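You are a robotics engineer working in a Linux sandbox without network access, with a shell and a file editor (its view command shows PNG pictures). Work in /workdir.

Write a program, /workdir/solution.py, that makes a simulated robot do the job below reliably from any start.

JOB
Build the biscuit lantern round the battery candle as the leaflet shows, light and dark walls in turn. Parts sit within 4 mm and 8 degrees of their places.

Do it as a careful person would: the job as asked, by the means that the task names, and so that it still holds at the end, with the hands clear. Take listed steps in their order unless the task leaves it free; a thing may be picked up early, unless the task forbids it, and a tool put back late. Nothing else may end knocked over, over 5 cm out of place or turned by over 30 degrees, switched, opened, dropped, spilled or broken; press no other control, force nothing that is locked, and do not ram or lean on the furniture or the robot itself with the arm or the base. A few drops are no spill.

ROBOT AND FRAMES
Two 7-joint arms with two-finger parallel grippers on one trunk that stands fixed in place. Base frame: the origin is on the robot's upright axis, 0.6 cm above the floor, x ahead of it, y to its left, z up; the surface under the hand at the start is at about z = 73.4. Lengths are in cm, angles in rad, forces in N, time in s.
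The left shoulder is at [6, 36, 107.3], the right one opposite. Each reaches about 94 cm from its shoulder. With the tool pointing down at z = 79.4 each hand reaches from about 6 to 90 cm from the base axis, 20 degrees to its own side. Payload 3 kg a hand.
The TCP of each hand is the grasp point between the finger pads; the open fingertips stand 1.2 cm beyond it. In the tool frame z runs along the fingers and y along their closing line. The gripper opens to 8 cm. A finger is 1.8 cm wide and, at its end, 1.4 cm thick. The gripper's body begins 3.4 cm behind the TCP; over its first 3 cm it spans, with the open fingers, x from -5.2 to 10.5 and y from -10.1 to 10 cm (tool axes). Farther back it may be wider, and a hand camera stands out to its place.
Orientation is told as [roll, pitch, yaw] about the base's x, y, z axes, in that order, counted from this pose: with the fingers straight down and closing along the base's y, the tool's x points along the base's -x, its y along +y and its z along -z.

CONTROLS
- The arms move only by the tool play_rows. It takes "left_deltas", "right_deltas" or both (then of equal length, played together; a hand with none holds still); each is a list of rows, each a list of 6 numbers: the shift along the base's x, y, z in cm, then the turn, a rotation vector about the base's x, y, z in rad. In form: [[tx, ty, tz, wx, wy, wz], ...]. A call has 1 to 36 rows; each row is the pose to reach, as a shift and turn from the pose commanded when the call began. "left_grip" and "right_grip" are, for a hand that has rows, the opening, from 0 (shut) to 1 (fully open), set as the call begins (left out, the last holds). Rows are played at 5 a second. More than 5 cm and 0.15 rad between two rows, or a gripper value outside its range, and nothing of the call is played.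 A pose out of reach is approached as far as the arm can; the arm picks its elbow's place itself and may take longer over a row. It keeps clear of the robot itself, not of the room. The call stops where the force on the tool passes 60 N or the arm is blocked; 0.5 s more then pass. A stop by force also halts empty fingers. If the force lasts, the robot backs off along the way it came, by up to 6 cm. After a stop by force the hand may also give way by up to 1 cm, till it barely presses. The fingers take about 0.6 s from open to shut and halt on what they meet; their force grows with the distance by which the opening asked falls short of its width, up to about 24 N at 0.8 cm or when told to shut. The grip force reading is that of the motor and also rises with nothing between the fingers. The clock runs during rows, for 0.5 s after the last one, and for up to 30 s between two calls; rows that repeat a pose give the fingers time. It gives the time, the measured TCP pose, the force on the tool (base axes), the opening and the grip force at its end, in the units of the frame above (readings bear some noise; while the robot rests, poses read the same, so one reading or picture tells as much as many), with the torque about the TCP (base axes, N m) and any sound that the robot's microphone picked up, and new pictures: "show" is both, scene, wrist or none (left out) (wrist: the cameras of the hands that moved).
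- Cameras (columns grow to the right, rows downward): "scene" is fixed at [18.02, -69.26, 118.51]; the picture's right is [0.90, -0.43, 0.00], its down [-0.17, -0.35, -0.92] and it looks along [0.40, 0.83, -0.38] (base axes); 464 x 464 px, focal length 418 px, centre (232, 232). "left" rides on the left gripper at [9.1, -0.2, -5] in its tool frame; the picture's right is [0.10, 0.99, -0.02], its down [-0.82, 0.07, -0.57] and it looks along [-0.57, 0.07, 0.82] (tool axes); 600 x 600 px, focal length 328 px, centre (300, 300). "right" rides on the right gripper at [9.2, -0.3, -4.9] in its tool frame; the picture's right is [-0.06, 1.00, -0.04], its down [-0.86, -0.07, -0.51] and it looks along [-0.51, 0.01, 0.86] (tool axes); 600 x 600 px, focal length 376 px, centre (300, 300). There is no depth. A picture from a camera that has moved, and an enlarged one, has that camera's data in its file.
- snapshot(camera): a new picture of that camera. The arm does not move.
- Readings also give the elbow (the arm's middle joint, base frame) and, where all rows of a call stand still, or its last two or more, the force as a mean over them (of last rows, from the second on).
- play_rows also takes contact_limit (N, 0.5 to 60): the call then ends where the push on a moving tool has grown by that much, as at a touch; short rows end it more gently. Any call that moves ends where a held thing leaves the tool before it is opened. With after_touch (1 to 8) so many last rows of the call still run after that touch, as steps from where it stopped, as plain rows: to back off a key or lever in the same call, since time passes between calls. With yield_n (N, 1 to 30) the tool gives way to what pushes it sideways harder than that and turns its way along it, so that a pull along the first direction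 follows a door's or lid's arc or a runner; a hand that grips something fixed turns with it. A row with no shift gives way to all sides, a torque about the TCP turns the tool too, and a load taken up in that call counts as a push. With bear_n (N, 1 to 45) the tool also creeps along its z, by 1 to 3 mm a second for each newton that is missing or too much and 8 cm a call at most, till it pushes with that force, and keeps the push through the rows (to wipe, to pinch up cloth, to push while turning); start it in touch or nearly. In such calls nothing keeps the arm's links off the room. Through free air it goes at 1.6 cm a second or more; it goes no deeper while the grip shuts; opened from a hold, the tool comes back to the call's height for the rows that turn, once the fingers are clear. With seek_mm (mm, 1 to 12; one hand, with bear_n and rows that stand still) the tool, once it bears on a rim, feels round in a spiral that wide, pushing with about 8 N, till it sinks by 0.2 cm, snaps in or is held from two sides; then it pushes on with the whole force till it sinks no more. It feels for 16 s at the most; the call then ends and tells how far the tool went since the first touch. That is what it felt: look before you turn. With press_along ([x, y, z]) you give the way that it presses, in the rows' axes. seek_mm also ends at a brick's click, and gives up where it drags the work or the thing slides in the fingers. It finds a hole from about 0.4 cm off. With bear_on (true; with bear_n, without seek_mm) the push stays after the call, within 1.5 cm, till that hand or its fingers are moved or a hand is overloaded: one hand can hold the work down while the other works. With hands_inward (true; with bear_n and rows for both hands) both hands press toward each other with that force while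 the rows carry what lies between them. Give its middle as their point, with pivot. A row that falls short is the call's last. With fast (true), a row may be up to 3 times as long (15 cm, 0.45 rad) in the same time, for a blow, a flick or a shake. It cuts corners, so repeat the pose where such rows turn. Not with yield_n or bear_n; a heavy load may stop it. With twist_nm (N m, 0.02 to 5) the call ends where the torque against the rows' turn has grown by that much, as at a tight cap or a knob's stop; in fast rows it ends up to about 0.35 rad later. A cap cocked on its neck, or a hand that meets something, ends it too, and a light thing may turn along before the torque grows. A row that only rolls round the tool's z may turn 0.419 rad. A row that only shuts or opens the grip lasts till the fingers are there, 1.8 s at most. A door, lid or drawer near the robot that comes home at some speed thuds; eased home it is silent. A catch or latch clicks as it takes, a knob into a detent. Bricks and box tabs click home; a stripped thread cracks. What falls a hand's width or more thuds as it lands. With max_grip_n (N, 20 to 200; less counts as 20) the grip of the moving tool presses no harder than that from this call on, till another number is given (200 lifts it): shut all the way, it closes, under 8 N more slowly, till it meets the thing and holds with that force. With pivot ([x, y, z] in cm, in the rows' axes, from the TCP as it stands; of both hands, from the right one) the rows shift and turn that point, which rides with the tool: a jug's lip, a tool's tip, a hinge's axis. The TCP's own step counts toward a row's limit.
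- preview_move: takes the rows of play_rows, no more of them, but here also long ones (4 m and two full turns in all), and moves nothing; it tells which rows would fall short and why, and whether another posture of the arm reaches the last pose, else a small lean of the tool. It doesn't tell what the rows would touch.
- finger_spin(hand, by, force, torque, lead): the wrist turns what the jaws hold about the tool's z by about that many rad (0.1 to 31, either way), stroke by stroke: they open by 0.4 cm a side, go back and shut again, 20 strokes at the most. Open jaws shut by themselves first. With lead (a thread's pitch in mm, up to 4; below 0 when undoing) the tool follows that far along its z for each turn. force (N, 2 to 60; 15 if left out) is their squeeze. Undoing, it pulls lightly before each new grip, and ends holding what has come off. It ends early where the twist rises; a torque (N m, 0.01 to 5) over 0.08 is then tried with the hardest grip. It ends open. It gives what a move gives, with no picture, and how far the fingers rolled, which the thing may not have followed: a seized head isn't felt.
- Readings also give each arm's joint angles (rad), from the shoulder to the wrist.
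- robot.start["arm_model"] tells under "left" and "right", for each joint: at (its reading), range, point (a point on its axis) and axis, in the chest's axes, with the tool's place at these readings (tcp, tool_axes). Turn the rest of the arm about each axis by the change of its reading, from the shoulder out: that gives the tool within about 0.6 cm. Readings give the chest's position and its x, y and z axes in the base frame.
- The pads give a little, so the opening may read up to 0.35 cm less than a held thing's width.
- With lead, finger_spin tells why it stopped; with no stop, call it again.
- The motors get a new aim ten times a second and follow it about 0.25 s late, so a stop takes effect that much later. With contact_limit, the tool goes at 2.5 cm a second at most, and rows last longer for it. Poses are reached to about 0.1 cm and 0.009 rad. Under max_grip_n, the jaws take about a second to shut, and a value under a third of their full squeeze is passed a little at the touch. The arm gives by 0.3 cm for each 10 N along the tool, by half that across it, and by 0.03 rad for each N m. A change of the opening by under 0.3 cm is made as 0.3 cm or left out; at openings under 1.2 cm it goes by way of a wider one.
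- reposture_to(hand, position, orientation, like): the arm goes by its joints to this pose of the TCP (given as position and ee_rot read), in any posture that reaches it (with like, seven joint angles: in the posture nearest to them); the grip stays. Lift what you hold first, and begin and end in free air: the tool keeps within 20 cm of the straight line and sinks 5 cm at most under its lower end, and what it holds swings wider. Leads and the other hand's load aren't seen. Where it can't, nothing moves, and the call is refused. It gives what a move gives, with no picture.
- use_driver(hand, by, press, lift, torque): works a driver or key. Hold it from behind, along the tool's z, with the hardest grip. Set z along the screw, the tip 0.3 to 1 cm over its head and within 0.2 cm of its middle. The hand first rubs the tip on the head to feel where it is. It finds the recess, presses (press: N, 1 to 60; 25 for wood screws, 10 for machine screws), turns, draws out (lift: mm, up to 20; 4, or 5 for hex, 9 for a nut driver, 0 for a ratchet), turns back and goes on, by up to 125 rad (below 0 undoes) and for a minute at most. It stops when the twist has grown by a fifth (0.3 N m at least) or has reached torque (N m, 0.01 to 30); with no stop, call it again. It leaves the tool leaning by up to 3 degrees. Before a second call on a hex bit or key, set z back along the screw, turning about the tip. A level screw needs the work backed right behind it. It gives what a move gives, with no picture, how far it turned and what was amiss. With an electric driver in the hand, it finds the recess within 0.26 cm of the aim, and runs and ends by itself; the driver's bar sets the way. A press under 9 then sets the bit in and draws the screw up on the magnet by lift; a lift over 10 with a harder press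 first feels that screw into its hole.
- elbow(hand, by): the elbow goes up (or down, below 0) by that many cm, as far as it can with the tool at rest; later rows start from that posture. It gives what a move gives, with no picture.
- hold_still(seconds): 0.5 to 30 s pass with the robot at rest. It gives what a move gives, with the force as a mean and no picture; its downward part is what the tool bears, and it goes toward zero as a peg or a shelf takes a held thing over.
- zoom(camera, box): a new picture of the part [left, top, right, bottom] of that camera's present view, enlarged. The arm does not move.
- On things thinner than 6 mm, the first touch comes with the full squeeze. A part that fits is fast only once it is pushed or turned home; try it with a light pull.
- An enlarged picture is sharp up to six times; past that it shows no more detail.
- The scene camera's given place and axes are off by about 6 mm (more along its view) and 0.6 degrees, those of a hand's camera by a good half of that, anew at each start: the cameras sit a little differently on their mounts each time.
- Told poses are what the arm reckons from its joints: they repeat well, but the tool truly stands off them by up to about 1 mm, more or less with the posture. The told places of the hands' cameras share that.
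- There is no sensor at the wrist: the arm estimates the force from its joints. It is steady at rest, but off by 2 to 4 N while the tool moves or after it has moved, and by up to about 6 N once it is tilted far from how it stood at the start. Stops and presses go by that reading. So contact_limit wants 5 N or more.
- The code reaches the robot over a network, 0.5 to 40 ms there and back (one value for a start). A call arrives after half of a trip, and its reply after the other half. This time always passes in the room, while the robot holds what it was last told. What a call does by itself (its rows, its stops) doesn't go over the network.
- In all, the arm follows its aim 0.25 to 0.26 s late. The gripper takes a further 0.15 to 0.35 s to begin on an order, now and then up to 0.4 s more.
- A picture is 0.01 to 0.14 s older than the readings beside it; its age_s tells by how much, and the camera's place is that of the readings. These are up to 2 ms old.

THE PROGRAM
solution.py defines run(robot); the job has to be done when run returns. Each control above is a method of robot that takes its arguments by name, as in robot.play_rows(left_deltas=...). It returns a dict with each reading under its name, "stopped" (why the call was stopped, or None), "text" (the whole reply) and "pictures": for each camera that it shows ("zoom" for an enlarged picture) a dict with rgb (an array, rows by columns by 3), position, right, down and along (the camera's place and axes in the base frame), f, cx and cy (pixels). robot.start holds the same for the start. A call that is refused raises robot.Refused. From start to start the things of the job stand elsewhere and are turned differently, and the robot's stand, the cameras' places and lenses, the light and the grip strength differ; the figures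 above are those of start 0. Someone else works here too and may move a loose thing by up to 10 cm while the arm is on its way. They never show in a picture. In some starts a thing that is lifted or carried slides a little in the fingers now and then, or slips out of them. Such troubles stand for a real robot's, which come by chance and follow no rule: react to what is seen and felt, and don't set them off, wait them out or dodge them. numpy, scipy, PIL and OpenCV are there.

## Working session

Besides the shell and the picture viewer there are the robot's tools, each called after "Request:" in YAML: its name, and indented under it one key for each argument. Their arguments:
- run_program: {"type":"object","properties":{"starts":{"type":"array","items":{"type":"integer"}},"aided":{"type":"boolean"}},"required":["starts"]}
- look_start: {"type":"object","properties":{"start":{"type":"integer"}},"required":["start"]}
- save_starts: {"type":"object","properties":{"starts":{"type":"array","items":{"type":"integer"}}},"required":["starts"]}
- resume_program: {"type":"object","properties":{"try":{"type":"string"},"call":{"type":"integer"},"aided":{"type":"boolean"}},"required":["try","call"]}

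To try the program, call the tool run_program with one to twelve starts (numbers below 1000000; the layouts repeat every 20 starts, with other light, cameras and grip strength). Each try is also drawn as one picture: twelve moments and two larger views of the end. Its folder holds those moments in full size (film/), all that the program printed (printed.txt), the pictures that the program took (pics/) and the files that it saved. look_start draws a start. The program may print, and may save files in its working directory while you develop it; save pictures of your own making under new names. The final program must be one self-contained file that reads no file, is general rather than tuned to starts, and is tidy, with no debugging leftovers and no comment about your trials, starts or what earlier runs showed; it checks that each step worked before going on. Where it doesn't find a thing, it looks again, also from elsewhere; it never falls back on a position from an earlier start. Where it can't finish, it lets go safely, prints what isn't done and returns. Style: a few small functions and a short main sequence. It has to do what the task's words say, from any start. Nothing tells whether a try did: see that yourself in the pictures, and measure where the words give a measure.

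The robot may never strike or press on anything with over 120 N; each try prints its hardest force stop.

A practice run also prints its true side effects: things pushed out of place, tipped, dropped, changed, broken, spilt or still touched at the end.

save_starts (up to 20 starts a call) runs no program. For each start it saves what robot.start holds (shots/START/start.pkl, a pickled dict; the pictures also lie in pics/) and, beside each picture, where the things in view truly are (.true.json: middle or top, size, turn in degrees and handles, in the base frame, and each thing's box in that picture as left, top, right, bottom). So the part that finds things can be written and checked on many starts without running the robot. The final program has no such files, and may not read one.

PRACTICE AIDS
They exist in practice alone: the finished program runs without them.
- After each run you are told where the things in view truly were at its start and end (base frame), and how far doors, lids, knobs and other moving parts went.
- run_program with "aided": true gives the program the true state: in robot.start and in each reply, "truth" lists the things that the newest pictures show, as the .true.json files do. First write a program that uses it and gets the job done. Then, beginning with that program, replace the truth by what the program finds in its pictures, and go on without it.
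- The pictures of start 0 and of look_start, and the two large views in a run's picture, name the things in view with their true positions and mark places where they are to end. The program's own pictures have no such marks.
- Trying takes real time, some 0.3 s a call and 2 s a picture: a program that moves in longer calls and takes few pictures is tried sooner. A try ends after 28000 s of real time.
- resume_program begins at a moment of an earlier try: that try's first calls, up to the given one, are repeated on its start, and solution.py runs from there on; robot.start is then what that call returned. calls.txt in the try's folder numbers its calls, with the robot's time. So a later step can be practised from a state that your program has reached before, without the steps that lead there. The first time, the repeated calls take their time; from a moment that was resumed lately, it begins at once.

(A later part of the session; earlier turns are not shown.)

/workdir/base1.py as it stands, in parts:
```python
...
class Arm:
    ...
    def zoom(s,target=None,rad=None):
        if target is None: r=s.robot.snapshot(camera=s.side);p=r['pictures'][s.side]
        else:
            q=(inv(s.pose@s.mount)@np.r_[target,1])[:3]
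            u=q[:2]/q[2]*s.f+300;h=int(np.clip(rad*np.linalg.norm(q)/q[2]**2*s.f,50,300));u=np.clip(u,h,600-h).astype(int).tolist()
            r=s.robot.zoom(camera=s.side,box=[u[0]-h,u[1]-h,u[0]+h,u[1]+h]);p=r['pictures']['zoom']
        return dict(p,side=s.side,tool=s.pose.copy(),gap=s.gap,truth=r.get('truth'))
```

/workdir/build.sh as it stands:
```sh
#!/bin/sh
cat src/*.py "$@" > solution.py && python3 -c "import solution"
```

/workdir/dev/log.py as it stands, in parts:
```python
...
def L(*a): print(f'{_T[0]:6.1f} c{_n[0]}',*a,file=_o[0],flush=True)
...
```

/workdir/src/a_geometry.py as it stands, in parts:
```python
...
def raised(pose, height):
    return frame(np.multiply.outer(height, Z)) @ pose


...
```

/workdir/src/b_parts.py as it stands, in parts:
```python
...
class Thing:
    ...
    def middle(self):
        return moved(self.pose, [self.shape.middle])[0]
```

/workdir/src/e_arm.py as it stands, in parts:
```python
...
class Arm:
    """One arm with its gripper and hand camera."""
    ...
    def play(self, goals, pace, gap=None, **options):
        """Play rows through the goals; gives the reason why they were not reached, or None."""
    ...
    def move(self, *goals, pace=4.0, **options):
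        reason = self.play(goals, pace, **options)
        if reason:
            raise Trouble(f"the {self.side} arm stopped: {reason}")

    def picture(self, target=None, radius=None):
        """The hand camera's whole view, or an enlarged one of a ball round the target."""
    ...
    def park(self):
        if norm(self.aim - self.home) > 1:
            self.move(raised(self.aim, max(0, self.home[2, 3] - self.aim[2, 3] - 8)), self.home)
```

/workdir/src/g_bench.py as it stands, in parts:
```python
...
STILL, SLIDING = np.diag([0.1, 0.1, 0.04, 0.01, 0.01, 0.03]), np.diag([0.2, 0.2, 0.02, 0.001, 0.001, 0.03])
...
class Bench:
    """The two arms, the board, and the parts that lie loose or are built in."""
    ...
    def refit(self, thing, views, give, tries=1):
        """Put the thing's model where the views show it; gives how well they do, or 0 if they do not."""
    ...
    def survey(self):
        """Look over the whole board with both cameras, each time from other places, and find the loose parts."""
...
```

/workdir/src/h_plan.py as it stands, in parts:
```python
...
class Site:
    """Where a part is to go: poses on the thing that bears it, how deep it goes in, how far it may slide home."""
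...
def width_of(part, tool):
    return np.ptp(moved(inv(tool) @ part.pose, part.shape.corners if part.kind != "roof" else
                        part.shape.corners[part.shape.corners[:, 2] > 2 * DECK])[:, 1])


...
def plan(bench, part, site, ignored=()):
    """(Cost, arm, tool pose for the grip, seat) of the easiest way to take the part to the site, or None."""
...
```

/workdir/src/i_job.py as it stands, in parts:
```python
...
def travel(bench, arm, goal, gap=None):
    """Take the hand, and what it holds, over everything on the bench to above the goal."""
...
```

```bash
cd /workdir && cat sv.py show.py t9.py t11.py data.py mont.py; sed -n 1,12p runs/010_start201/calls.txt
```

```text
import sys,re
# short view of a log: plans, troubles, walls in surveys
for l in open(sys.argv[1]):
    if 'survey#' in l: print(l[:22],re.findall(r"\('(?:%s)[^)]*\)"%(sys.argv[2] if sys.argv[2:] else 'star|arch'),l),l[l.rindex(')]')+2:].strip())
    elif re.search('plan|TROUBLE|SEATED|FAIL|SOUND',l) and 'None' not in l: print(l.rstrip()[:170])
from data import *
def openrun(run,start):
    d=pickle.load(open(f'runs/{int(run):03d}_start{start}/log.pkl','rb'))
    d['SH']={k:Shape(*[g*d['s'] for g in v]) for k,v in SOLIDS.items()}
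    def view(i):
        v=d['V'][i];return View(dict(v,rgb=cv2.imdecode(v['jpg'],1)[...,::-1]),v['pose'],v['white'],v['screens'])
    d['view']=view;return d
def overlay(v,sh,T,screens,size=480):
    P=moved(T,sh.outline(T,v.pose[:3,3],v.screens+screens)[0]);u=v.project(moved(T,sh.corners))
    c=np.clip((u.min(0)+u.max(0))/2,0,600);h=min(np.ptp(u,axis=0).max()*.7+15,300);k=size/2/h
    im=cv2.warpAffine((v.rgb[...,::-1]/255)**.75*255,np.array([[k,0,size/2-k*c[0]],[0,k,size/2-k*c[1]]]),(size,size)).astype(np.uint8)
    for p in (v.project(P)-c)*k+size/2:
        if abs(p).max()<3000: cv2.circle(im,tuple((p*16).astype(int).tolist()),8,(0,255,0),-1,cv2.LINE_AA,4)
    return im
if __name__=='__main__':
    ims=[];lab=[]
    for a in sys.argv[1:]:
        if ':' in a: d=openrun(*a.split(':'));nm=a;continue
        r=d['R'][int(a)]
        for i in r['views']:
            v=d['view'](i)
            if r['kind']=='survey': ims.append(draw(v,[(d['SH'][k],T) for k,T in r['others'][2:]]))
            else: ims.append(overlay(v,d['SH'][r['kind']],r['after'],[moved(T,d['SH'][k].triangles) for k,T in r['others']]))
            lab.append(f"{nm} #{a} {r['kind']} {r.get('q',0):.2f}")
    mont(ims,'v/a.jpg',min(4,len(ims)),400,lab)
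from data import *
def fake(d):
    b=Bench.__new__(Bench);b.board,b.scale,b.shapes=d['B'],d['s'],d['SH']
    b.holders,b.base=(Thing(k,b.shapes[k],b.board) for k in('holders','base'));b.built=[b.base];b.loose=[]
    class R: start=pickle.load(open('shots/0/start.pkl','rb'))
    b.arms=[Arm(R,'left'),Arm(R,'right')];b.arms[0].other,b.arms[1].other=b.arms[::-1]
    return b
if __name__=='__main__':
  for f in sets():
    if sys.argv[1:] and f[-11:-8] not in sys.argv: continue
    d=prep(f);V=[l['view'] for l in d['log'] if l['tag']=='survey'];t0=time.time()
    b=fake(d);b.detect(V)
    print(d['name'],b.missing(),' '.join(f"{p.kind[:4]} {min(norm(p.middle-t['centre']) for t in d['parts'] if t['kind']==p.kind):.2f}" for p in b.loose),round(time.time()-t0))
    pickle.dump(dict(B=d['B'],s=d['s'],loose=[(p.kind,p.pose) for p in b.loose]),open(f'v/det{d["name"]}.pkl','wb'))
from t9 import *
def go(b,part,site,out,depth=0):
    r=plan(b,part,site)
    if r is None:
        aside=Site(b.holders,Relief(b,b.without()).free_spots())
        first=blocker(b,part,site) or (part if site.depth else None)
        if first is None or depth>3: out.append('IMPOSSIBLE '+part.kind);return None
        out.append(f'ASIDE({first.kind} for {part.kind})');return None if go(b,first,aside,out,depth+1) is None else False
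    c,arm,tool,seat=r;hold=inv(tool)@part.pose;end=site.bearer.pose@seat@inv(hold)
    arm.aim=raised(tool,10);o=outlook(b,arm,part,raised(end,site.depth),hold)
    ln=lambda T:int(round(np.degrees(np.arccos(min(1,-T[2,2])))))
    out.append(f"{part.kind[:2]}:{arm.side[0]}{ln(tool)}/{ln(end)}"+('E' if 'wall' in part.kind and width_of(part,tool)>2 else '')+('!W' if norm(o-arm.other.home)<1 else ''))
    part.pose=site.bearer.pose@seat;return True
for f in sorted(glob.glob('v/det*.pkl')):
    if sys.argv[1:] and f[-7:-4] not in sys.argv: continue
    d=pickle.load(open(f,'rb'));d['SH']={k:Shape(*[g*d['s'] for g in v]) for k,v in SOLIDS.items()}
    b=fake(d);b.loose=[Thing(k,b.shapes[k],T) for k,T in d['loose']];out=[];t0=time.time()
    for kind in STEPS:
        for _ in range(5):
            P=[p for p in b.loose if p.kind==kind]
            if not P: break
            p=min(P,key=lambda p:norm(p.middle-b.base.middle));r=go(b,p,site_for(b,kind),out)
            if r is None: p.pose=site_for(b,kind).bearer.pose@site_for(b,kind).seats[0]
            if r is not False: b.loose.remove(p);b.built.append(p);break
    print(f[-7:-4],*out,round(time.time()-t0),flush=True)
import glob,pickle,sys,time
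exec(''.join(open(f).read() for f in sorted(glob.glob('src/*.py'))))
from mont import mont
np.set_printoptions(precision=2,suppress=True,linewidth=170)
NAMES={'battery candle':'candle','star wall':'star wall','arch wall':'arch wall','lantern roof':'roof','large ring biscuit':'large ring','small ring biscuit':'small ring','meringue dome':'dome','crescent topper':'crescent'}
def sets(): return sorted(glob.glob('runs/00[68]_start1??/log.pkl'),key=lambda f:f[-11:])
def load(f):
    d=pickle.load(open(f,'rb'));d['name']=f[-11:-8]
    for l in d['log']: l['view']=View(l,l['tool']@d['mount'][l['side']],np.full(3,180.),[])
    T=[]
    for t in d['truth']:
        if t['name'] in NAMES and not any(norm(np.array(t['centre'])-u['centre'])<1 for u in T):
            t['kind']=NAMES[t['name']];t['pose']=frame(np.array(t['centre'])-t['size'][2]/2*Z,np.radians(t['yaw'])*Z);T.append(t)
    d['parts']=T
    return d
def draw(v,items,z=1,col=(0,255,0)):
    im=cv2.resize(v.rgb[...,::-1].astype(np.uint8),None,fx=z,fy=z,interpolation=cv2.INTER_CUBIC)
    for sh,T in items:
        P,_,_=sh.outline(T,v.pose[:3,3])
        for u in (v.project(moved(T,P))+.5)*z-.5:
            if abs(u).max()<3000: cv2.circle(im,tuple((u*16).astype(int).tolist()),12,col,-1,cv2.LINE_AA,4)
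    return im
def prep(f):
    d=load(f);s=d['s'];B=d['B']
    d['SH']={k:Shape(*[g*s for g in v],spacing=1 if k=='board' else .25) for k,v in SOLIDS.items()}
    pts=moved(B,np.vstack([moved(frame(turn=a*Z),[[5.45*s,y,RAIL*s] for y in (-2,-1,0,1,2)]) for a in circle(6)]))
    for side in('left','right'):
      for tag in ('cal','survey'):
        w=np.percentile(np.vstack([l['view'].colours(l['view'].project(pts))*180 for l in d['log'] if l['tag']==tag and l['side']==side]),75,axis=0)
        for l in d['log']:
            if l['side']==side and (l['tag'] in('survey','first'))==(tag=='survey'):l['view'].white=w
    return d
import sys,cv2,numpy as np
def mont(ims,out,cols=4,size=450,labels=None):
    L=[]
    for i,im in enumerate(ims):
        if isinstance(im,str): lab=im.split('/')[-1][:12];im=cv2.imread(im)
        else: lab=''
        if labels: lab=labels[i]
        im=cv2.resize(im,(size,size*im.shape[0]//im.shape[1]),interpolation=cv2.INTER_AREA).copy();cv2.putText(im,lab,(3,14),0,.45,(0,255,0),1);L.append(im)
    while len(L)%cols: L.append(L[0]*0)
    cv2.imwrite(out,np.vstack([np.hstack(L[i:i+cols]) for i in range(0,len(L),cols)]))
if __name__=='__main__': mont(sys.argv[4:],sys.argv[1],int(sys.argv[2]),int(sys.argv[3]))
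1 3.7 s play_rows
2 7.0 s play_rows
3 7.0 s zoom
4 9.6 s play_rows
5 11.1 s play_rows
6 11.1 s zoom
7 15.5 s play_rows
8 15.5 s zoom
9 19.2 s play_rows
10 19.2 s zoom
11 21.7 s play_rows
12 21.7 s zoom
```

```bash
cd /workdir && cat > dev/exp3.py <<'EOF'
def _run(robot):
    left, right = arms = [Arm(robot, "left"), Arm(robot, "right")]
    left.other, right.other = right, left
    b=Bench(arms);b.survey();nw=0
    z=robot.zoom(camera='left',box=[0,0,600,600]);L('zoomkeys',list(z))
    z=robot.snapshot(camera='left');L('snapkeys',list(z))
    for part in sorted(b.loose,key=lambda p:('wall' not in p.kind,p.kind=='crescent')):
        r=plan(b,part,Site(b.holders,(inv(b.board)@part.pose)[None],slide=2))
        if not r: continue
        _,arm,tool,_=r;w=width_of(part,tool);arm.other.park();travel(b,arm,tool,gap=w+1);arm.move(raised(tool,4),raised(tool,4),pace=1.5)
        if not b.refit(part,[arm.picture()],STILL): travel(b,arm,arm.aim);continue
        def size():
            T=robot.snapshot(camera=arm.side).get('truth',[])
            return [(t['name'],t['size'],t['yaw']) for t in T if 'centre' in t and norm(np.array(t['centre'])-part.middle)<1.2][:1]
        L('before',size())
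        arm.move(tool,tool,pace=.7,max_grip_n=20)
        if 'wall' in part.kind:
            P=[[(.18,20)],[(.27,20)],[(.36,20)],[(-.15,20),(.22,20)],[(.46,20)],[(.27,200)]][nw] if w<2 else [(.3,20)];nw+=w<2
        elif part.kind=='candle': P=[(.3,20),(-1,20),(9,20),(-1,20),(.3,200),(-1,200),(9,200)]
        elif part.kind=='large ring': P=[(9,20)]
        else: P=[(.3,20)]
        for d,m in P:
            arm.play([tool],1,gap=w-d,max_grip_n=m);out=[]
            for i in range(8 if d>0 else 2):
                r=_last[0];out.append(f"{w-r[arm.side+'_finger_gap']:.2f}/{r[arm.side+'_finger_force']}");robot.hold_still(seconds=.5)
            L('GRIP',part.kind,arm.side,f'w {w:.2f} d {d} max {m}',*out)
        arm.play([tool]*3,1,gap=w+1,max_grip_n=20)
        arm.play([raised(tool,4)],.7);L('after',size());travel(b,arm,arm.aim)
EOF
./build.sh dev/log.py dev/exp3.py
```

```text
(no output)
```

Request:
run_program:
  starts: [201,203]
  aided: true

```text
start 201: the program ran to its end; ended at 404 s after 295 calls; force stops 0; side effects: lantern wall4 broken; lantern large broken; lantern small broken; picture: runs/011_start201/film.png
truly, at the start (base frame, cm): battery candle middle [79.8, 9.3, 77.7], turned -36.0 degrees; star wall middle [59.9, 33.1, 80.3], turned 85.0 degrees; arch wall middle [66.7, 43.7, 80.3], turned 85.0 degrees; star wall middle [63.7, 37.2, 80.3], turned 80.0 degrees; arch wall middle [55.3, 41.1, 80.3], turned 107.0 degrees; star wall middle [70.2, 44.2, 80.3], turned 81.0 degrees; arch wall middle [73.5, 35.8, 80.3], turned 94.0 degrees; lantern roof middle [79.9, -3.2, 79.2], turned -10.0 degrees; large ring biscuit middle [64.8, 1.9, 76.6], turned 51.0 degrees; small ring biscuit middle [52.5, 9.4, 76.6], turned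 43.0 degrees; meringue dome middle [51.4, 15.8, 77.1], turned -40.0 degrees; crescent topper middle [54.9, -9.5, 79.0], turned -3.0 degrees; cookie pack middle [62.3, -18.0, 76.7], turned -96.0 degrees; lantern base middle [69.0, 19.4, 77.4], turned -86.0 degrees; cookie pack middle [55.3, -28.8, 77.3], turned -10.0 degrees; wooden parts board middle [67.0, 19.3, 76.1], turned -86.0 degrees
truly, at the end (base frame, cm): battery candle middle [79.8, 9.2, 77.7], turned -37.0 degrees; star wall middle [55.4, 33.5, 77.0], turned 82.0 degrees; arch wall middle [63.1, 44.0, 77.1], turned 86.0 degrees; star wall middle [67.4, 36.8, 77.0], turned 76.0 degrees; arch wall middle [55.3, 41.1, 80.3], turned 106.0 degrees; star wall middle [62.3, 45.4, 77.6], turned 99.0 degrees; arch wall middle [72.5, 35.7, 80.2], turned 94.0 degrees; lantern roof middle [79.9, -3.1, 79.2], turned -10.0 degrees; large ring biscuit middle [64.8, 1.9, 76.6], turned 51.0 degrees; small ring biscuit middle [52.4, 9.4, 76.6], turned 43.0 degrees; meringue dome middle [51.4, 15.8, 77.1], turned -40.0 degrees; crescent topper middle [57.3, -10.1, 77.3], turned -15.0 degrees; cookie pack middle [62.3, -18.0, 76.7], turned -96.0 degrees; cookie pack middle [55.3, -28.8, 77.3], turned -10.0 degrees; cookie pack middle [69.6, -29.7, 76.7], turned -88.0 degrees; cookie pack middle [78.4, -19.5, 76.7], turned -97.0 degrees
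truly, parts that move: brown carton back bottom flap turns from 90 (shut) to 0 (open) degrees: 0 at the start, 0 to 0 on the way, 0 at the end; brown carton front bottom flap turns from 90 (shut) to 0 (open) degrees: 0 at the start, 0 to 0 on the way, 0 at the end; brown carton left bottom flap turns from 90 (shut) to 0 (open) degrees: 0 at the start, 0 to 0 on the way, 0 at the end

start 203: the program ran to its end; ended at 303 s after 225 calls; force stops 0; side effects: none; picture: runs/011_start203/film.png
truly, at the start (base frame, cm): battery candle middle [38.3, 35.5, 77.3], turned -114.0 degrees; star wall middle [43.0, 40.4, 79.9], turned 101.0 degrees; arch wall middle [44.3, 33.2, 79.9], turned -96.0 degrees; star wall middle [53.2, 40.7, 79.9], turned 96.0 degrees; arch wall middle [51.6, 31.4, 79.9], turned -100.0 degrees; star wall middle [63.0, 41.1, 79.9], turned 102.0 degrees; arch wall middle [59.2, 33.3, 79.9], turned 95.0 degrees; lantern roof middle [70.0, -7.4, 78.9], turned 63.0 degrees; large ring biscuit middle [71.5, 17.9, 76.2], turned 153.0 degrees; small ring biscuit middle [40.6, 2.4, 76.2], turned 42.0 degrees; meringue dome middle [45.2, 2.9, 76.7], turned 99.0 degrees; crescent topper middle [47.3, -8.9, 78.6], turned -103.0 degrees; folded teal t-shirt middle [52.5, 65.0, 77.3], turned -82.0 degrees; lantern base middle [58.4, 16.2, 77.1], turned -84.0 degrees; folded teal t-shirt middle [53.2, 64.3, 75.3], turned -85.0 degrees; wooden parts board middle [56.4, 16.0, 75.7], turned -84.0 degrees
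truly, at the end (base frame, cm): battery candle middle [38.3, 35.5, 77.3], turned -114.0 degrees; star wall middle [43.1, 40.4, 79.9], turned 101.0 degrees; arch wall middle [46.2, 34.7, 76.4], turned -107.0 degrees; arch wall middle [55.1, 30.8, 76.9], turned -77.0 degrees; arch wall middle [64.7, 34.2, 76.6], turned 99.0 degrees; lantern roof middle [70.0, -7.4, 78.9], turned 63.0 degrees; large ring biscuit middle [71.5, 17.9, 76.2], turned 153.0 degrees; small ring biscuit middle [40.7, 2.5, 76.2], turned 42.0 degrees; meringue dome middle [45.3, 3.0, 76.7], turned 99.0 degrees; crescent topper middle [47.3, -8.9, 78.6], turned -103.0 degrees; cookie pack middle [49.3, -35.2, 76.3], turned -88.0 degrees; brown carton left bottom flap middle [50.9, -48.5, 75.4], turned to 0.0 degrees (shut 90.0, open 0.0); brown carton front bottom flap middle [50.9, -52.0, 74.8], turned to 0.0 degrees (shut 90.0, open 0.0); lantern base middle [58.4, 16.2, 77.1], turned -84.0 degrees; wooden parts board middle [56.4, 16.0, 75.7], turned -84.0 degrees; brown carton left wall middle [59.4, -47.5, 75.4], turned to 2.0 degrees (shut 90.0, open 0.0)
truly, parts that move: brown carton left bottom flap turns from 90 (shut) to 0 (open) degrees: 0 at the start, 0 to 0 on the way, 0 at the end; brown carton left wall turns from 90 (shut) to 0 (open) degrees: 2 at the start, 2 to 2 on the way, 2 at the end; brown carton front bottom flap turns from 90 (shut) to 0 (open) degrees: 0 at the start, 0 to 0 on the way, 0 at the end
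Traceback (most recent call last):
  File "solution.py", line 1056, in run
    try: _run(Spy(robot))
         ~~~~^^^^^^^^^^^^
  File "solution.py", line 1069, in _run
    _,arm,tool,_=r;w=width_of(part,tool);arm.other.park();travel(b,arm,tool,gap=w+1);arm.move(raised(tool,4),raised(tool,4),pace=1.5)
                                         ~~~~~~~~~~~~~~^^
  File "solution.py", line 524, in park
    self.move(raised(self.aim, max(0, self.home[2, 3] - self.aim[2, 3] - 8)), self.home)
    ~~~~~~~~~^^^^^^^^^^^^^^^^^^^^^^^^^^^^^^^^^^^^^^^^^^^^^^^^^^^^^^^^^^^^^^^^^^^^^^^^^^^
  File "solution.py", line 499, in move
    raise Trouble(f"the {self.side} arm stopped: {reason}")
<run_path>.Trouble: the left arm stopped: it fell short
```

```bash
cd /workdir && for s in 201 203; do echo == $s; grep -E "GRIP|before|after|keys|SOUND|TROUB|short" runs/011_start$s/log.txt | cut -c1-200; done
```

```text
== 201
  90.1 c49 zoomkeys ['stopped', 'text', '1.00 times; it has an f, cx and cy of its own', 'truth', 'pictures']
  90.1 c50 snapkeys ['stopped', 'text', 'taken', 'truth', 'pictures']
 108.3 c55 before [('star wall', [4.6, 0.6, 8.7], 80.0)]
 122.0 c65 GRIP star wall left w 0.59 d 0.18 max 20 0.13/39.0 0.21/43.5 0.23/43.4 0.23/42.7 0.23/42.5 0.23/43.1 0.23/43.2 0.23/42.6
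 124.8 c68 after []
 132.6 c73 before [('arch wall', [4.6, 0.6, 8.7], 107.0)]
 144.7 c83 GRIP arch wall left w 0.59 d 0.27 max 20 0.13/6.9 0.13/7.2 0.13/7.0 0.13/7.7 0.13/7.6 0.13/8.0 0.13/7.4 0.13/7.3
 147.7 c86 after [('arch wall', [4.6, 0.6, 8.7], 106.0)]
 153.9 c91 before [('star wall', [4.6, 0.6, 8.7], 81.0)]
 166.4 c101 GRIP star wall left w 4.54 d 0.3 max 20 0.32/0.1 0.32/0.0 0.32/0.0 0.32/0.1 0.32/0.0 0.32/0.1 0.32/0.1 0.32/0.0
 169.2 c104 after []
 181.7 c113 before [('star wall', [4.6, 0.6, 8.7], 85.0)]
 192.9 c123 GRIP star wall left w 0.59 d 0.36 max 20 0.09/18.9 0.09/18.6 0.09/18.4 0.09/18.6 0.09/18.1 0.09/18.7 0.09/17.9 0.09/18.7
 195.8 c126 after []
 204.0 c131 before [('arch wall', [4.6, 0.6, 8.7], 94.0)]
 209.3 c135 GRIP arch wall left w 0.59 d -0.15 max 20 -0.23/0.1 -0.23/0.1
 218.7 c144 GRIP arch wall left w 0.59 d 0.22 max 20 0.11/34.7 0.11/4.6 0.11/5.1 0.11/4.4 0.11/4.7 0.11/4.0 0.11/5.0 0.11/4.9
 221.9 c147 after [('arch wall', [4.6, 0.6, 8.7], 92.0)]
 228.7 c152 before [('battery candle', [3.6, 3.6, 3.5], -36.0)]
 240.1 c162 GRIP candle left w 3.58 d 0.3 max 20 0.15/16.4 0.15/15.9 0.15/16.6 0.15/16.5 0.15/16.9 0.15/16.7 0.15/16.4 0.15/16.6
 243.2 c165 GRIP candle left w 3.58 d -1 max 20 -1.05/0.1 -1.05/0.0
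 253.0 c174 GRIP candle left w 3.58 d 9 max 20 0.15/20.6 0.15/20.5 0.15/20.8 0.15/20.5 0.15/21.1 0.15/20.6 0.15/21.4 0.15/20.9
 256.2 c177 GRIP candle left w 3.58 d -1 max 20 -1.05/0.0 -1.05/0.1
 265.5 c186 GRIP candle left w 3.58 d 0.3 max 200 0.15/16.6 0.15/17.1 0.15/17.1 0.15/16.1 0.15/16.5 0.15/16.3 0.15/16.6 0.15/16.6
 268.6 c189 GRIP candle left w 3.58 d -1 max 200 -1.05/0.0 -1.05/0.0
 278.4 c198 GRIP candle left w 3.58 d 9 max 200 0.20/43.3 0.20/42.9 0.20/43.1 0.20/43.2 0.20/42.7 0.20/42.7 0.20/43.2 0.20/43.0
 281.2 c201 after [('battery candle', [3.6, 3.6, 3.5], -37.0)]
 294.8 c207 before [('lantern roof', [13.7, 11.9, 6.5], -10.0)]
 306.6 c217 GRIP roof right w 1.41 d 0.3 max 20 0.09/14.9 0.09/15.2 0.09/15.0 0.09/15.5 0.09/15.3 0.09/15.5 0.09/15.3 0.09/15.5
 309.8 c220 after [('lantern roof', [13.7, 11.9, 6.5], -10.0)]
 321.4 c226 before [('small ring biscuit', [4.2, 4.2, 1.3], 43.0)]
 332.7 c236 GRIP small ring left w 4.16 d 0.3 max 20 0.20/11.1 0.85/17.7 0.32/0.1 0.32/0.0 0.32/0.1 0.32/0.1 0.32/0.1 0.32/0.0
 335.5 c239 after [('small ring biscuit', [4.2, 4.2, 1.3], 43.0)]
 340.9 c244 before [('large ring biscuit', [5.6, 5.6, 1.3], 51.0)]
 352.1 c254 GRIP large ring left w 5.58 d 9 max 20 0.20/0.7 0.64/16.6 0.90/16.7 1.02/17.3 1.02/16.7 1.02/16.7 1.02/17.3 1.02/16.5
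 355.3 c257 after [('large ring biscuit', [5.6, 5.6, 1.3], 51.0)]
 361.9 c262 before [('meringue dome', [3.5, 3.5, 2.2], -40.0)]
 373.2 c272 GRIP dome left w 3.51 d 0.3 max 20 0.15/8.1 0.15/8.1 0.15/7.9 0.15/8.1 0.15/8.6 0.15/8.3 0.15/8.0 0.15/7.8
 376.5 c275 after [('meringue dome', [3.5, 3.5, 2.2], -40.0)]
 387.2 c281 before [('crescent topper', [4.0, 0.7, 6.0], -3.0)]
 399.2 c291 GRIP crescent right w 0.67 d 0.3 max 20 0.14/6.8 0.17/8.1 0.17/8.1 0.17/7.8 0.17/8.6 0.17/7.8 0.17/8.3 0.17/8.7
 402.5 c294 after []
== 203
  85.5 c49 zoomkeys ['stopped', 'text', '1.00 times; it has an f, cx and cy of its own', 'truth', 'pictures']
  85.5 c50 snapkeys ['stopped', 'text', 'taken', 'truth', 'pictures']
 102.1 c55 before [('arch wall', [4.6, 0.6, 8.7], -96.0)]
 113.8 c65 GRIP arch wall left w 0.59 d 0.18 max 20 0.13/0.0 0.13/0.0 0.13/0.1 0.13/0.2 0.13/0.2 0.13/0.0 0.13/0.1 0.13/0.1
 116.7 c68 after []
 124.8 c73 before [('star wall', [4.6, 0.6, 8.7], 96.0)]
 136.2 c83 GRIP star wall left w 0.59 d 0.27 max 20 0.04/10.6 0.04/10.2 0.04/10.4 0.04/10.6 0.04/11.0 0.04/10.8 0.04/10.2 0.04/10.1
 139.5 c86 after [('star wall', [4.6, 0.6, 8.7], 97.0)]
 144.2 c91 before [('star wall', [4.6, 0.6, 8.7], 102.0)]
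 155.4 c101 GRIP star wall left w 0.59 d 0.36 max 20 0.11/31.3 0.13/12.9 0.13/12.2 0.13/11.7 0.13/12.6 0.13/12.8 0.13/12.6 0.13/13.0
 158.7 c104 after [('star wall', [4.6, 0.6, 8.7], 102.0)]
 164.0 c109 before [('star wall', [4.6, 0.6, 8.7], 101.0)]
 170.1 c113 GRIP star wall left w 0.59 d -0.15 max 20 -0.07/0.1 -0.07/0.0
 179.5 c122 GRIP star wall left w 0.59 d 0.22 max 20 -0.64/0.7 -0.09/0.0 0.02/7.8 0.02/8.8 0.02/8.8 0.02/8.0 0.02/8.1 0.02/7.9
 182.8 c125 after [('star wall', [4.6, 0.6, 8.7], 101.0)]
 203.1 c138 before [('meringue dome', [3.5, 3.5, 2.2], 99.0)]
 214.4 c148 GRIP dome left w 3.52 d 0.3 max 20 0.22/12.7 0.20/6.6 0.20/6.6 0.20/6.7 0.20/7.0 0.20/6.4 0.20/7.0 0.20/6.8
 217.3 c151 after [('meringue dome', [3.5, 3.5, 2.2], 99.0)]
 221.9 c156 before [('small ring biscuit', [4.2, 4.2, 1.3], 42.0)]
 233.4 c166 GRIP small ring left w 4.17 d 0.3 max 20 0.12/8.3 0.12/8.3 0.12/8.0 0.12/8.4 0.12/8.0 0.12/8.6 0.12/8.2 0.12/8.9
 236.6 c169 after [('small ring biscuit', [4.2, 4.2, 1.3], 42.0)]
 245.1 c174 before [('battery candle', [3.6, 3.6, 3.5], -114.0)]
 256.5 c184 GRIP candle left w 3.58 d 0.3 max 20 0.10/18.0 0.10/18.3 0.10/18.4 0.10/18.2 0.10/18.5 0.10/19.1 0.10/18.8 0.10/18.5
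 259.8 c187 GRIP candle left w 3.58 d -1 max 20 -1.00/0.1 -1.00/0.1
 269.2 c196 GRIP candle left w 3.58 d 9 max 20 0.10/19.2 0.10/19.6 0.10/19.2 0.10/18.9 0.10/19.0 0.10/18.4 0.10/18.9 0.10/19.4
 272.4 c199 GRIP candle left w 3.58 d -1 max 20 -1.00/0.1 -1.00/0.1
 281.4 c208 GRIP candle left w 3.58 d 0.3 max 200 0.10/18.6 0.10/18.0 0.10/18.1 0.10/17.9 0.10/17.8 0.10/18.1 0.10/17.9 0.10/18.4
 284.6 c211 GRIP candle left w 3.58 d -1 max 200 -1.00/0.1 -1.00/0.1
 294.4 c220 GRIP candle left w 3.58 d 9 max 200 0.13/33.3 0.13/33.2 0.13/33.3 0.13/32.8 0.13/33.4 0.13/32.6 0.13/33.6 0.13/33.3
 297.4 c223 after [('battery candle', [3.6, 3.6, 3.5], -114.0)]
 302.5 c225   play left {} miss [3.68 -8.41 8.08 | -27.7 5.3 156.0] gap 4.55 F [0.3 1.3 2.5] it fell short
 302.5 c225 TROUBLE the left arm stopped: it fell short
```

```bash
cd /workdir
cat > dev/exp4.py <<'EOF'
def _run(robot):
    z=[[0]*6];out=[]
    L(list(robot.preview_move(left_deltas=z)))
    def ask(a,b,**k):
        t=_T[0];r=robot.play_rows(left_deltas=z,right_deltas=z,left_grip=a/8,right_grip=b/8,**k);dt=_T[0]-t
        h=robot.hold_still(seconds=.5)
        L(f"ASK {a:.2f} {r['left_finger_gap']-a:+.2f} {h['left_finger_gap']-a:+.2f} | {b:.2f} {r['right_finger_gap']-b:+.2f} {h['right_finger_gap']-b:+.2f} | {dt:.1f}")
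    for m in 200,20:
        L('max',m)
        for i in range(4): ask(5,1.6,max_grip_n=m);ask(4,.6)
        for i in range(10): ask(5,1.6);ask(4-.02*i,.6-.02*i)
        for i in range(8): ask(4.4,1.);ask(4-.02*i,.6-.02*i)
        a,b=7,1.15;ask(a,b)
        for d in .05,.1,.14,.16,.2,.2,.25,.29,.31,.33,.35,.37,.4: a-=d;b-=.05;ask(a,b)
EOF
./build.sh dev/log.py dev/exp4.py
```

```text
(no output)
```

Request:
run_program:
  starts: [201]
  aided: true

```text
start 201: the program ran to its end; ended at 263 s after 233 calls; force stops 0; side effects: none; picture: runs/012_start201/film.png
truly, at the start (base frame, cm): battery candle middle [79.8, 9.3, 77.7], turned -36.0 degrees; star wall middle [59.9, 33.1, 80.3], turned 85.0 degrees; arch wall middle [66.7, 43.7, 80.3], turned 85.0 degrees; star wall middle [63.7, 37.2, 80.3], turned 80.0 degrees; arch wall middle [55.3, 41.1, 80.3], turned 107.0 degrees; star wall middle [70.2, 44.2, 80.3], turned 81.0 degrees; arch wall middle [73.5, 35.8, 80.3], turned 94.0 degrees; lantern roof middle [79.9, -3.2, 79.2], turned -10.0 degrees; large ring biscuit middle [64.8, 1.9, 76.6], turned 51.0 degrees; small ring biscuit middle [52.5, 9.4, 76.6], turned 43.0 degrees; meringue dome middle [51.4, 15.8, 77.1], turned -40.0 degrees; crescent topper middle [54.9, -9.5, 79.0], turned -3.0 degrees; cookie pack middle [62.3, -18.0, 76.7], turned -96.0 degrees; lantern base middle [69.0, 19.4, 77.4], turned -86.0 degrees; cookie pack middle [55.3, -28.8, 77.3], turned -10.0 degrees; wooden parts board middle [67.0, 19.3, 76.1], turned -86.0 degrees
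truly, at the end (base frame, cm): battery candle middle [79.8, 9.3, 77.7], turned -36.0 degrees; star wall middle [59.9, 33.1, 80.3], turned 85.0 degrees; arch wall middle [66.7, 43.7, 80.3], turned 85.0 degrees; star wall middle [63.7, 37.2, 80.3], turned 80.0 degrees; arch wall middle [55.3, 41.1, 80.3], turned 107.0 degrees; star wall middle [70.2, 44.2, 80.3], turned 81.0 degrees; arch wall middle [73.5, 35.8, 80.3], turned 94.0 degrees; lantern roof middle [79.9, -3.2, 79.2], turned -10.0 degrees; large ring biscuit middle [64.8, 1.9, 76.6], turned 51.0 degrees; small ring biscuit middle [52.5, 9.4, 76.6], turned 43.0 degrees; meringue dome middle [51.4, 15.8, 77.1], turned -40.0 degrees; crescent topper middle [54.9, -9.5, 79.0], turned -3.0 degrees; cookie pack middle [62.3, -18.0, 76.7], turned -96.0 degrees; lantern base middle [69.0, 19.4, 77.4], turned -86.0 degrees; cookie pack middle [55.3, -28.8, 77.3], turned -10.0 degrees; wooden parts board middle [67.0, 19.3, 76.1], turned -86.0 degrees
```

```bash
cd /workdir && head -1 runs/012_start201/log.txt; grep -E "ASK|max" runs/012_start201/log.txt | sed 's/.*ASK //' > v/ask.txt; pr -2 -t -w 100 v/ask.txt
```

```text
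   0.0 c1 ['stopped', 'text', 'every row is in reach', 'truth', 'pictures']
   0.0 c1 max 200				   124.1 c117 max 20
5.00 -0.01 -0.01 | 1.60 +0.01 +0.01 | 1.3	  5.00 -0.01 -0.01 | 1.60 +0.03 +0.03 | 1.1
4.00 +0.01 +0.01 | 0.60 +0.00 +0.00 | 1.1	  4.00 +0.20 -0.11 | 0.60 +0.29 +0.17 | 1.1
5.00 -0.01 -0.01 | 1.60 +0.01 +0.01 | 1.1	  5.00 -0.01 -0.01 | 1.60 -0.04 -0.04 | 1.1
4.00 +0.01 +0.01 | 0.60 +0.00 +0.00 | 1.1	  4.00 -0.11 -0.11 | 0.60 +0.14 +0.14 | 1.9
5.00 -0.01 -0.01 | 1.60 +0.01 +0.01 | 1.1	  5.00 -0.01 -0.01 | 1.60 +0.03 +0.03 | 0.9
4.00 +0.01 +0.01 | 0.60 +0.00 +0.00 | 1.1	  4.00 -0.11 -0.11 | 0.60 +0.17 +0.17 | 2.2
5.00 -0.01 -0.01 | 1.60 -0.02 -0.02 | 1.1	  5.00 -0.01 -0.01 | 1.60 -0.04 -0.04 | 1.1
4.00 +0.01 +0.01 | 0.60 +0.00 +0.00 | 1.1	  4.00 -0.11 -0.11 | 0.60 +0.14 +0.14 | 2.0
5.00 -0.01 -0.01 | 1.60 -0.02 -0.02 | 1.1	  5.00 -0.01 -0.01 | 1.60 +0.06 +0.06 | 1.1
4.00 +0.01 +0.01 | 0.60 -0.02 -0.02 | 1.1	  4.00 -0.06 -0.06 | 0.60 -0.02 -0.02 | 1.8
5.00 -0.01 -0.01 | 1.60 -0.04 -0.04 | 1.1	  5.00 +0.04 +0.04 | 1.60 -0.04 -0.04 | 1.3
3.98 +0.03 +0.03 | 0.58 -0.03 -0.03 | 1.1	  3.98 -0.04 -0.04 | 0.58 +0.16 +0.16 | 2.1
5.00 -0.01 -0.01 | 1.60 +0.06 +0.06 | 1.2	  5.00 +0.04 +0.04 | 1.60 +0.06 +0.06 | 1.1
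3.96 +0.05 +0.05 | 0.56 -0.08 -0.08 | 1.1	  3.96 +0.00 +0.00 | 0.56 +0.33 +0.18 | 1.1
5.00 -0.01 -0.01 | 1.60 -0.02 -0.02 | 1.1	  5.00 -0.03 -0.03 | 1.60 +0.03 +0.03 | 1.1
3.94 -0.05 -0.05 | 0.54 +0.06 +0.06 | 1.1	  3.94 -0.05 -0.05 | 0.54 +0.35 +0.23 | 1.1
5.00 -0.01 -0.01 | 1.60 -0.02 -0.02 | 1.1	  5.00 -0.01 -0.01 | 1.60 -0.04 -0.04 | 1.1
3.92 -0.03 -0.03 | 0.52 +0.06 +0.06 | 1.1	  3.92 -0.03 -0.03 | 0.52 -0.04 -0.04 | 2.2
5.00 -0.01 -0.01 | 1.60 -0.04 -0.04 | 0.9	  5.00 -0.01 -0.01 | 1.60 -0.02 -0.02 | 1.1
3.90 -0.01 -0.01 | 0.50 +0.05 +0.05 | 0.9	  3.90 +0.01 +0.01 | 0.50 +0.10 +0.10 | 2.4
5.00 -0.01 -0.01 | 1.60 +0.03 +0.03 | 1.1	  5.00 +0.02 +0.02 | 1.60 -0.02 -0.02 | 0.9
3.88 +0.01 +0.01 | 0.48 +0.00 +0.00 | 1.1	  3.88 +0.01 +0.01 | 0.48 +0.10 +0.10 | 2.3
5.00 -0.01 -0.01 | 1.60 -0.02 -0.02 | 1.1	  5.00 -0.01 -0.01 | 1.60 -0.04 -0.04 | 1.1
3.86 +0.03 +0.03 | 0.46 -0.10 -0.10 | 1.1	  3.86 +0.03 +0.03 | 0.46 +0.02 +0.02 | 2.4
5.00 -0.01 -0.01 | 1.60 -0.04 -0.04 | 1.2	  5.00 -0.01 -0.01 | 1.60 -0.02 -0.02 | 1.1
3.84 -0.05 -0.05 | 0.44 +0.11 +0.11 | 0.9	  3.84 -0.02 -0.02 | 0.44 +0.09 +0.09 | 2.3
5.00 -0.01 -0.01 | 1.60 +0.03 +0.03 | 1.1	  5.00 +0.02 +0.02 | 1.60 +0.03 +0.03 | 1.1
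3.82 -0.03 -0.03 | 0.42 +0.06 +0.06 | 1.1	  3.82 +0.00 +0.00 | 0.42 -0.13 -0.13 | 3.4
4.40 -0.01 -0.01 | 1.00 -0.04 -0.04 | 1.1	  4.40 +0.02 +0.02 | 1.00 -0.02 -0.02 | 1.4
4.00 +0.01 +0.01 | 0.60 +0.00 +0.00 | 1.4	  4.00 +0.03 +0.03 | 0.60 +0.38 +0.65 | 1.6
4.40 -0.01 -0.01 | 1.00 -0.04 -0.04 | 1.1	  4.40 +0.02 +0.02 | 1.00 +0.15 +0.46 | 1.3
3.98 +0.03 +0.03 | 0.58 -0.05 -0.05 | 1.4	  3.98 +0.05 +0.05 | 0.58 +0.26 +0.09 | 1.5
4.40 -0.01 -0.01 | 1.00 +0.03 +0.03 | 0.9	  4.40 +0.02 +0.02 | 1.00 -0.09 -0.09 | 1.2
3.96 +0.05 +0.05 | 0.56 -0.01 -0.01 | 1.9	  3.96 -0.05 -0.05 | 0.56 +0.28 +0.09 | 1.1
4.40 -0.01 -0.01 | 1.00 +0.03 +0.03 | 1.1	  4.40 +0.02 +0.02 | 1.00 -0.09 -0.09 | 1.1
3.94 -0.05 -0.05 | 0.54 -0.06 -0.06 | 1.1	  3.94 -0.03 -0.03 | 0.54 +0.28 +0.08 | 1.4
4.40 -0.01 -0.01 | 1.00 -0.04 -0.04 | 1.1	  4.40 +0.02 +0.02 | 1.00 +0.01 +0.01 | 1.2
3.92 -0.03 -0.03 | 0.52 -0.02 -0.02 | 1.5	  3.92 -0.01 -0.01 | 0.52 +0.20 +0.03 | 1.3
4.40 -0.01 -0.01 | 1.00 +0.01 +0.01 | 0.9	  4.40 +0.02 +0.02 | 1.00 -0.09 -0.09 | 0.9
3.90 -0.01 -0.01 | 0.50 -0.09 -0.09 | 1.3	  3.90 +0.13 +0.13 | 0.50 +0.12 +0.12 | 3.0
4.40 -0.01 -0.01 | 1.00 +0.01 +0.01 | 1.1	  4.40 +0.02 +0.02 | 1.00 +0.01 +0.01 | 1.2
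3.88 +0.01 +0.01 | 0.48 -0.07 -0.07 | 1.1	  3.88 +0.15 +0.15 | 0.48 -0.02 -0.02 | 1.1
4.40 -0.01 -0.01 | 1.00 +0.01 +0.01 | 1.1	  4.40 +0.02 +0.02 | 1.00 +0.06 +0.06 | 1.4
3.86 +0.03 +0.03 | 0.46 -0.03 -0.03 | 1.0	  3.86 +0.17 +0.17 | 0.46 +0.02 +0.02 | 1.1
7.00 +0.01 +0.01 | 1.15 -0.02 -0.02 | 1.3	  7.00 +0.01 +0.01 | 1.15 +0.05 +0.05 | 1.1
6.95 +0.06 +0.06 | 1.10 +0.03 +0.03 | 0.7	  6.95 +0.06 +0.06 | 1.10 -0.02 -0.02 | 1.2
6.85 +0.16 +0.16 | 1.05 +0.08 +0.08 | 0.7	  6.85 +0.16 +0.16 | 1.05 +0.03 +0.03 | 0.7
6.71 -0.01 -0.01 | 1.00 -0.06 -0.06 | 1.3	  6.71 +0.01 +0.01 | 1.00 +0.08 +0.08 | 1.2
6.55 +0.15 +0.15 | 0.95 -0.01 -0.01 | 0.7	  6.55 +0.17 +0.17 | 0.95 +0.01 +0.01 | 1.2
6.35 +0.06 +0.06 | 0.90 +0.04 +0.04 | 1.3	  6.35 -0.04 -0.04 | 0.90 +0.06 +0.06 | 1.2
6.15 -0.05 -0.05 | 0.85 +0.09 +0.09 | 1.2	  6.15 +0.16 +0.16 | 0.85 +0.11 +0.11 | 0.8
5.90 -0.09 -0.09 | 0.80 +0.14 +0.14 | 1.2	  5.90 +0.03 +0.03 | 0.80 +0.16 +0.16 | 0.9
5.61 -0.11 -0.11 | 0.75 +0.02 +0.02 | 1.2	  5.61 +0.01 +0.01 | 0.75 -0.03 -0.03 | 1.2
5.30 -0.09 -0.09 | 0.70 +0.07 +0.07 | 1.2	  5.30 +0.03 +0.03 | 0.70 +0.02 +0.02 | 1.2
4.97 -0.07 -0.07 | 0.65 +0.12 +0.12 | 1.2	  4.97 +0.05 +0.05 | 0.65 +0.07 +0.07 | 1.2
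4.62 -0.01 -0.01 | 0.60 +0.17 +0.17 | 1.2	  4.62 +0.01 +0.01 | 0.60 +0.12 +0.12 | 1.2
4.25 -0.05 -0.05 | 0.55 +0.00 +0.00 | 1.4	  4.25 -0.03 -0.03 | 0.55 +0.17 +0.17 | 1.2
3.85 -0.06 -0.06 | 0.50 +0.05 +0.05 | 1.2	  3.85 -0.03 -0.03 | 0.50 -0.07 -0.07 | 1.4
```

```bash
cd /workdir
cat > dev/exp5.py <<'EOF'
def _run(robot):
    left, right = arms = [Arm(robot, "left"), Arm(robot, "right")]
    left.other, right.other = right, left
    b=Bench(arms);b.survey();rng=np.random.default_rng(int(b.scale*1e5))
    for kind,N in ('candle',40),('arch wall',30),('small ring',12),('roof',12):
        for part in sorted([p for p in b.loose if p.kind==kind],key=lambda p:p.middle[1]):
            r=plan(b,part,Site(b.holders,(inv(b.board)@part.pose)[None],slide=2))
            if r and (kind!='arch wall' or width_of(part,r[2])<2): break
        _,arm,tool,_=r;w=width_of(part,tool);arm.other.park();travel(b,arm,tool,gap=w+1);arm.move(raised(tool,4),raised(tool,4),pace=1.5)
        if not b.refit(part,[arm.picture()],STILL): travel(b,arm,arm.aim);continue
        thin=w<1
        if thin: w=.6*b.scale;arm.move(tool,tool,pace=.7)
        for i in range(N):
            if not thin: arm.play([raised(tool,4)],2)
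            arm.play([arm.aim],1,gap=1.15);arm.play([arm.aim],1,gap=rng.uniform(.85,.98))
            arm.play([arm.aim],1,gap=w+.9)
            if not thin: arm.play([tool],2)
            robot.hold_still(seconds=.5);g0=_last[0][arm.side+'_finger_gap']
            d=rng.uniform(0,.07)+.2*i/N;t=_T[0]
            arm.play([arm.aim],1,gap=w-d);out=[];t=_T[0]-t
            for j in range(4):
                r=_last[0];out.append(f"{w-r[arm.side+'_finger_gap']:.2f}/{r[arm.side+'_finger_force']}")
                if j<3: robot.hold_still(seconds=.5)
            a=w-d;ua=a if a>.6 else .6-(.6-a)/2.333;u=g0-round((g0-ua)*10)/10;c=u if u>.6 else .6-2.333*(.6-u)
            L('GRIP',part.kind[:4],f'w {w:.3f} g0 {g0:.2f} d {d:.3f} c {w-c:.2f} t {t:.1f}',*out)
            arm.play([arm.aim],1,gap=w+.55)
        arm.play([raised(tool,4)],.7);travel(b,arm,arm.aim)
EOF
./build.sh dev/log.py dev/exp5.py
```

```text
(no output)
```

Request:
run_program:
  starts: [200,201]
  aided: true

```text
start 200: the program ran to its end; ended at 1252 s after 1045 calls; force stops 0; side effects: none; picture: runs/013_start200/film.png
truly, at the start (base frame, cm): battery candle middle [51.1, -8.3, 76.4], turned 148.0 degrees; star wall middle [61.9, 33.8, 79.0], turned -96.0 degrees; arch wall middle [55.2, 32.8, 79.0], turned -93.0 degrees; star wall middle [70.6, 23.1, 79.0], turned -93.0 degrees; arch wall middle [52.6, 22.8, 79.0], turned 103.0 degrees; star wall middle [69.7, 34.0, 79.0], turned 82.0 degrees; arch wall middle [60.7, 21.3, 79.0], turned -75.0 degrees; lantern roof middle [69.7, -15.9, 77.9], turned -80.0 degrees; large ring biscuit middle [47.8, 8.9, 75.3], turned 8.0 degrees; small ring biscuit middle [42.5, -19.7, 74.9], turned -103.0 degrees; meringue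 dome middle [77.4, 0.8, 75.7], turned 79.0 degrees; cookie pack middle [52.2, -31.3, 75.2], turned -82.0 degrees; cookie pack middle [68.5, -31.1, 75.2], turned -93.0 degrees; cookie pack middle [57.6, -41.8, 75.2], turned -87.0 degrees; lantern base middle [64.3, 7.3, 76.1], turned -93.0 degrees; wooden parts board middle [62.3, 7.4, 74.7], turned -93.0 degrees
truly, at the end (base frame, cm): battery candle middle [51.1, -8.2, 76.4], turned 150.0 degrees; star wall middle [61.9, 33.8, 79.0], turned -96.0 degrees; arch wall middle [55.2, 32.8, 79.0], turned -93.0 degrees; star wall middle [70.6, 23.1, 79.0], turned -93.0 degrees; arch wall middle [52.6, 22.8, 79.0], turned 103.0 degrees; star wall middle [69.7, 34.0, 79.0], turned 82.0 degrees; arch wall middle [60.7, 21.3, 79.0], turned -75.0 degrees; lantern roof middle [69.6, -15.9, 77.9], turned -81.0 degrees; large ring biscuit middle [47.8, 8.9, 75.3], turned 8.0 degrees; small ring biscuit middle [42.3, -19.9, 74.9], turned -107.0 degrees; meringue dome middle [77.4, 0.8, 75.7], turned 79.0 degrees; cookie pack middle [68.5, -31.1, 75.2], turned -93.0 degrees; lantern base middle [64.3, 7.3, 76.1], turned -93.0 degrees; wooden parts board middle [62.3, 7.4, 74.7], turned -93.0 degrees; cookie pack middle [57.6, -41.8, 75.2], turned -87.0 degrees; cookie pack middle [74.6, -44.0, 75.2], turned -102.0 degrees
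truly, parts that move: brown carton left bottom flap turns from 90 (shut) to 0 (open) degrees: 0 at the start, 0 to 0 on the way, 0 at the end; brown carton front bottom flap turns from 90 (shut) to 0 (open) degrees: 0 at the start, 0 to 0 on the way, 0 at the end

start 201: the program ran to its end; ended at 1199 s after 1045 calls; force stops 0; side effects: lantern roof broken; lantern small broken; picture: runs/013_start201/film.png
truly, at the start (base frame, cm): battery candle middle [79.8, 9.3, 77.7], turned -36.0 degrees; star wall middle [59.9, 33.1, 80.3], turned 85.0 degrees; arch wall middle [66.7, 43.7, 80.3], turned 85.0 degrees; star wall middle [63.7, 37.2, 80.3], turned 80.0 degrees; arch wall middle [55.3, 41.1, 80.3], turned 107.0 degrees; star wall middle [70.2, 44.2, 80.3], turned 81.0 degrees; arch wall middle [73.5, 35.8, 80.3], turned 94.0 degrees; lantern roof middle [79.9, -3.2, 79.2], turned -10.0 degrees; large ring biscuit middle [64.8, 1.9, 76.6], turned 51.0 degrees; small ring biscuit middle [52.5, 9.4, 76.6], turned 43.0 degrees; meringue dome middle [51.4, 15.8, 77.1], turned -40.0 degrees; crescent topper middle [54.9, -9.5, 79.0], turned -3.0 degrees; cookie pack middle [62.3, -18.0, 76.7], turned -96.0 degrees; lantern base middle [69.0, 19.4, 77.4], turned -86.0 degrees; cookie pack middle [55.3, -28.8, 77.3], turned -10.0 degrees; wooden parts board middle [67.0, 19.3, 76.1], turned -86.0 degrees
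truly, at the end (base frame, cm): battery candle middle [79.9, 9.3, 77.7], turned -39.0 degrees; star wall middle [59.9, 33.1, 80.3], turned 85.0 degrees; arch wall middle [66.7, 43.7, 80.3], turned 85.0 degrees; star wall middle [63.7, 37.2, 80.3], turned 80.0 degrees; arch wall middle [55.3, 41.1, 80.3], turned 107.0 degrees; star wall middle [70.2, 44.2, 80.3], turned 81.0 degrees; arch wall middle [72.2, 35.8, 80.1], turned 94.0 degrees; lantern roof middle [80.0, -3.2, 79.2], turned -10.0 degrees; large ring biscuit middle [64.8, 1.9, 76.6], turned 51.0 degrees; small ring biscuit middle [52.5, 9.4, 76.6], turned 42.0 degrees; meringue dome middle [51.4, 15.8, 77.1], turned -40.0 degrees; cookie pack middle [78.4, -19.5, 76.7], turned -97.0 degrees; washing-up liquid middle [94.5, -21.9, 86.0], turned -118.0 degrees; leaflet middle [99.7, 13.0, 88.0], turned -91.0 degrees; lantern base middle [69.0, 19.4, 77.4], turned -86.0 degrees; cookie pack middle [83.8, -28.1, 76.7], turned -85.0 degrees
truly, parts that move: brown carton back bottom flap turns from 90 (shut) to 0 (open) degrees: 0 at the start, 0 to 0 on the way, 0 at the end; brown carton front bottom flap turns from 90 (shut) to 0 (open) degrees: 0 at the start, 0 to 0 on the way, 0 at the end; brown carton left bottom flap turns from 90 (shut) to 0 (open) degrees: 0 at the start, 0 to 0 on the way, 0 at the end
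```

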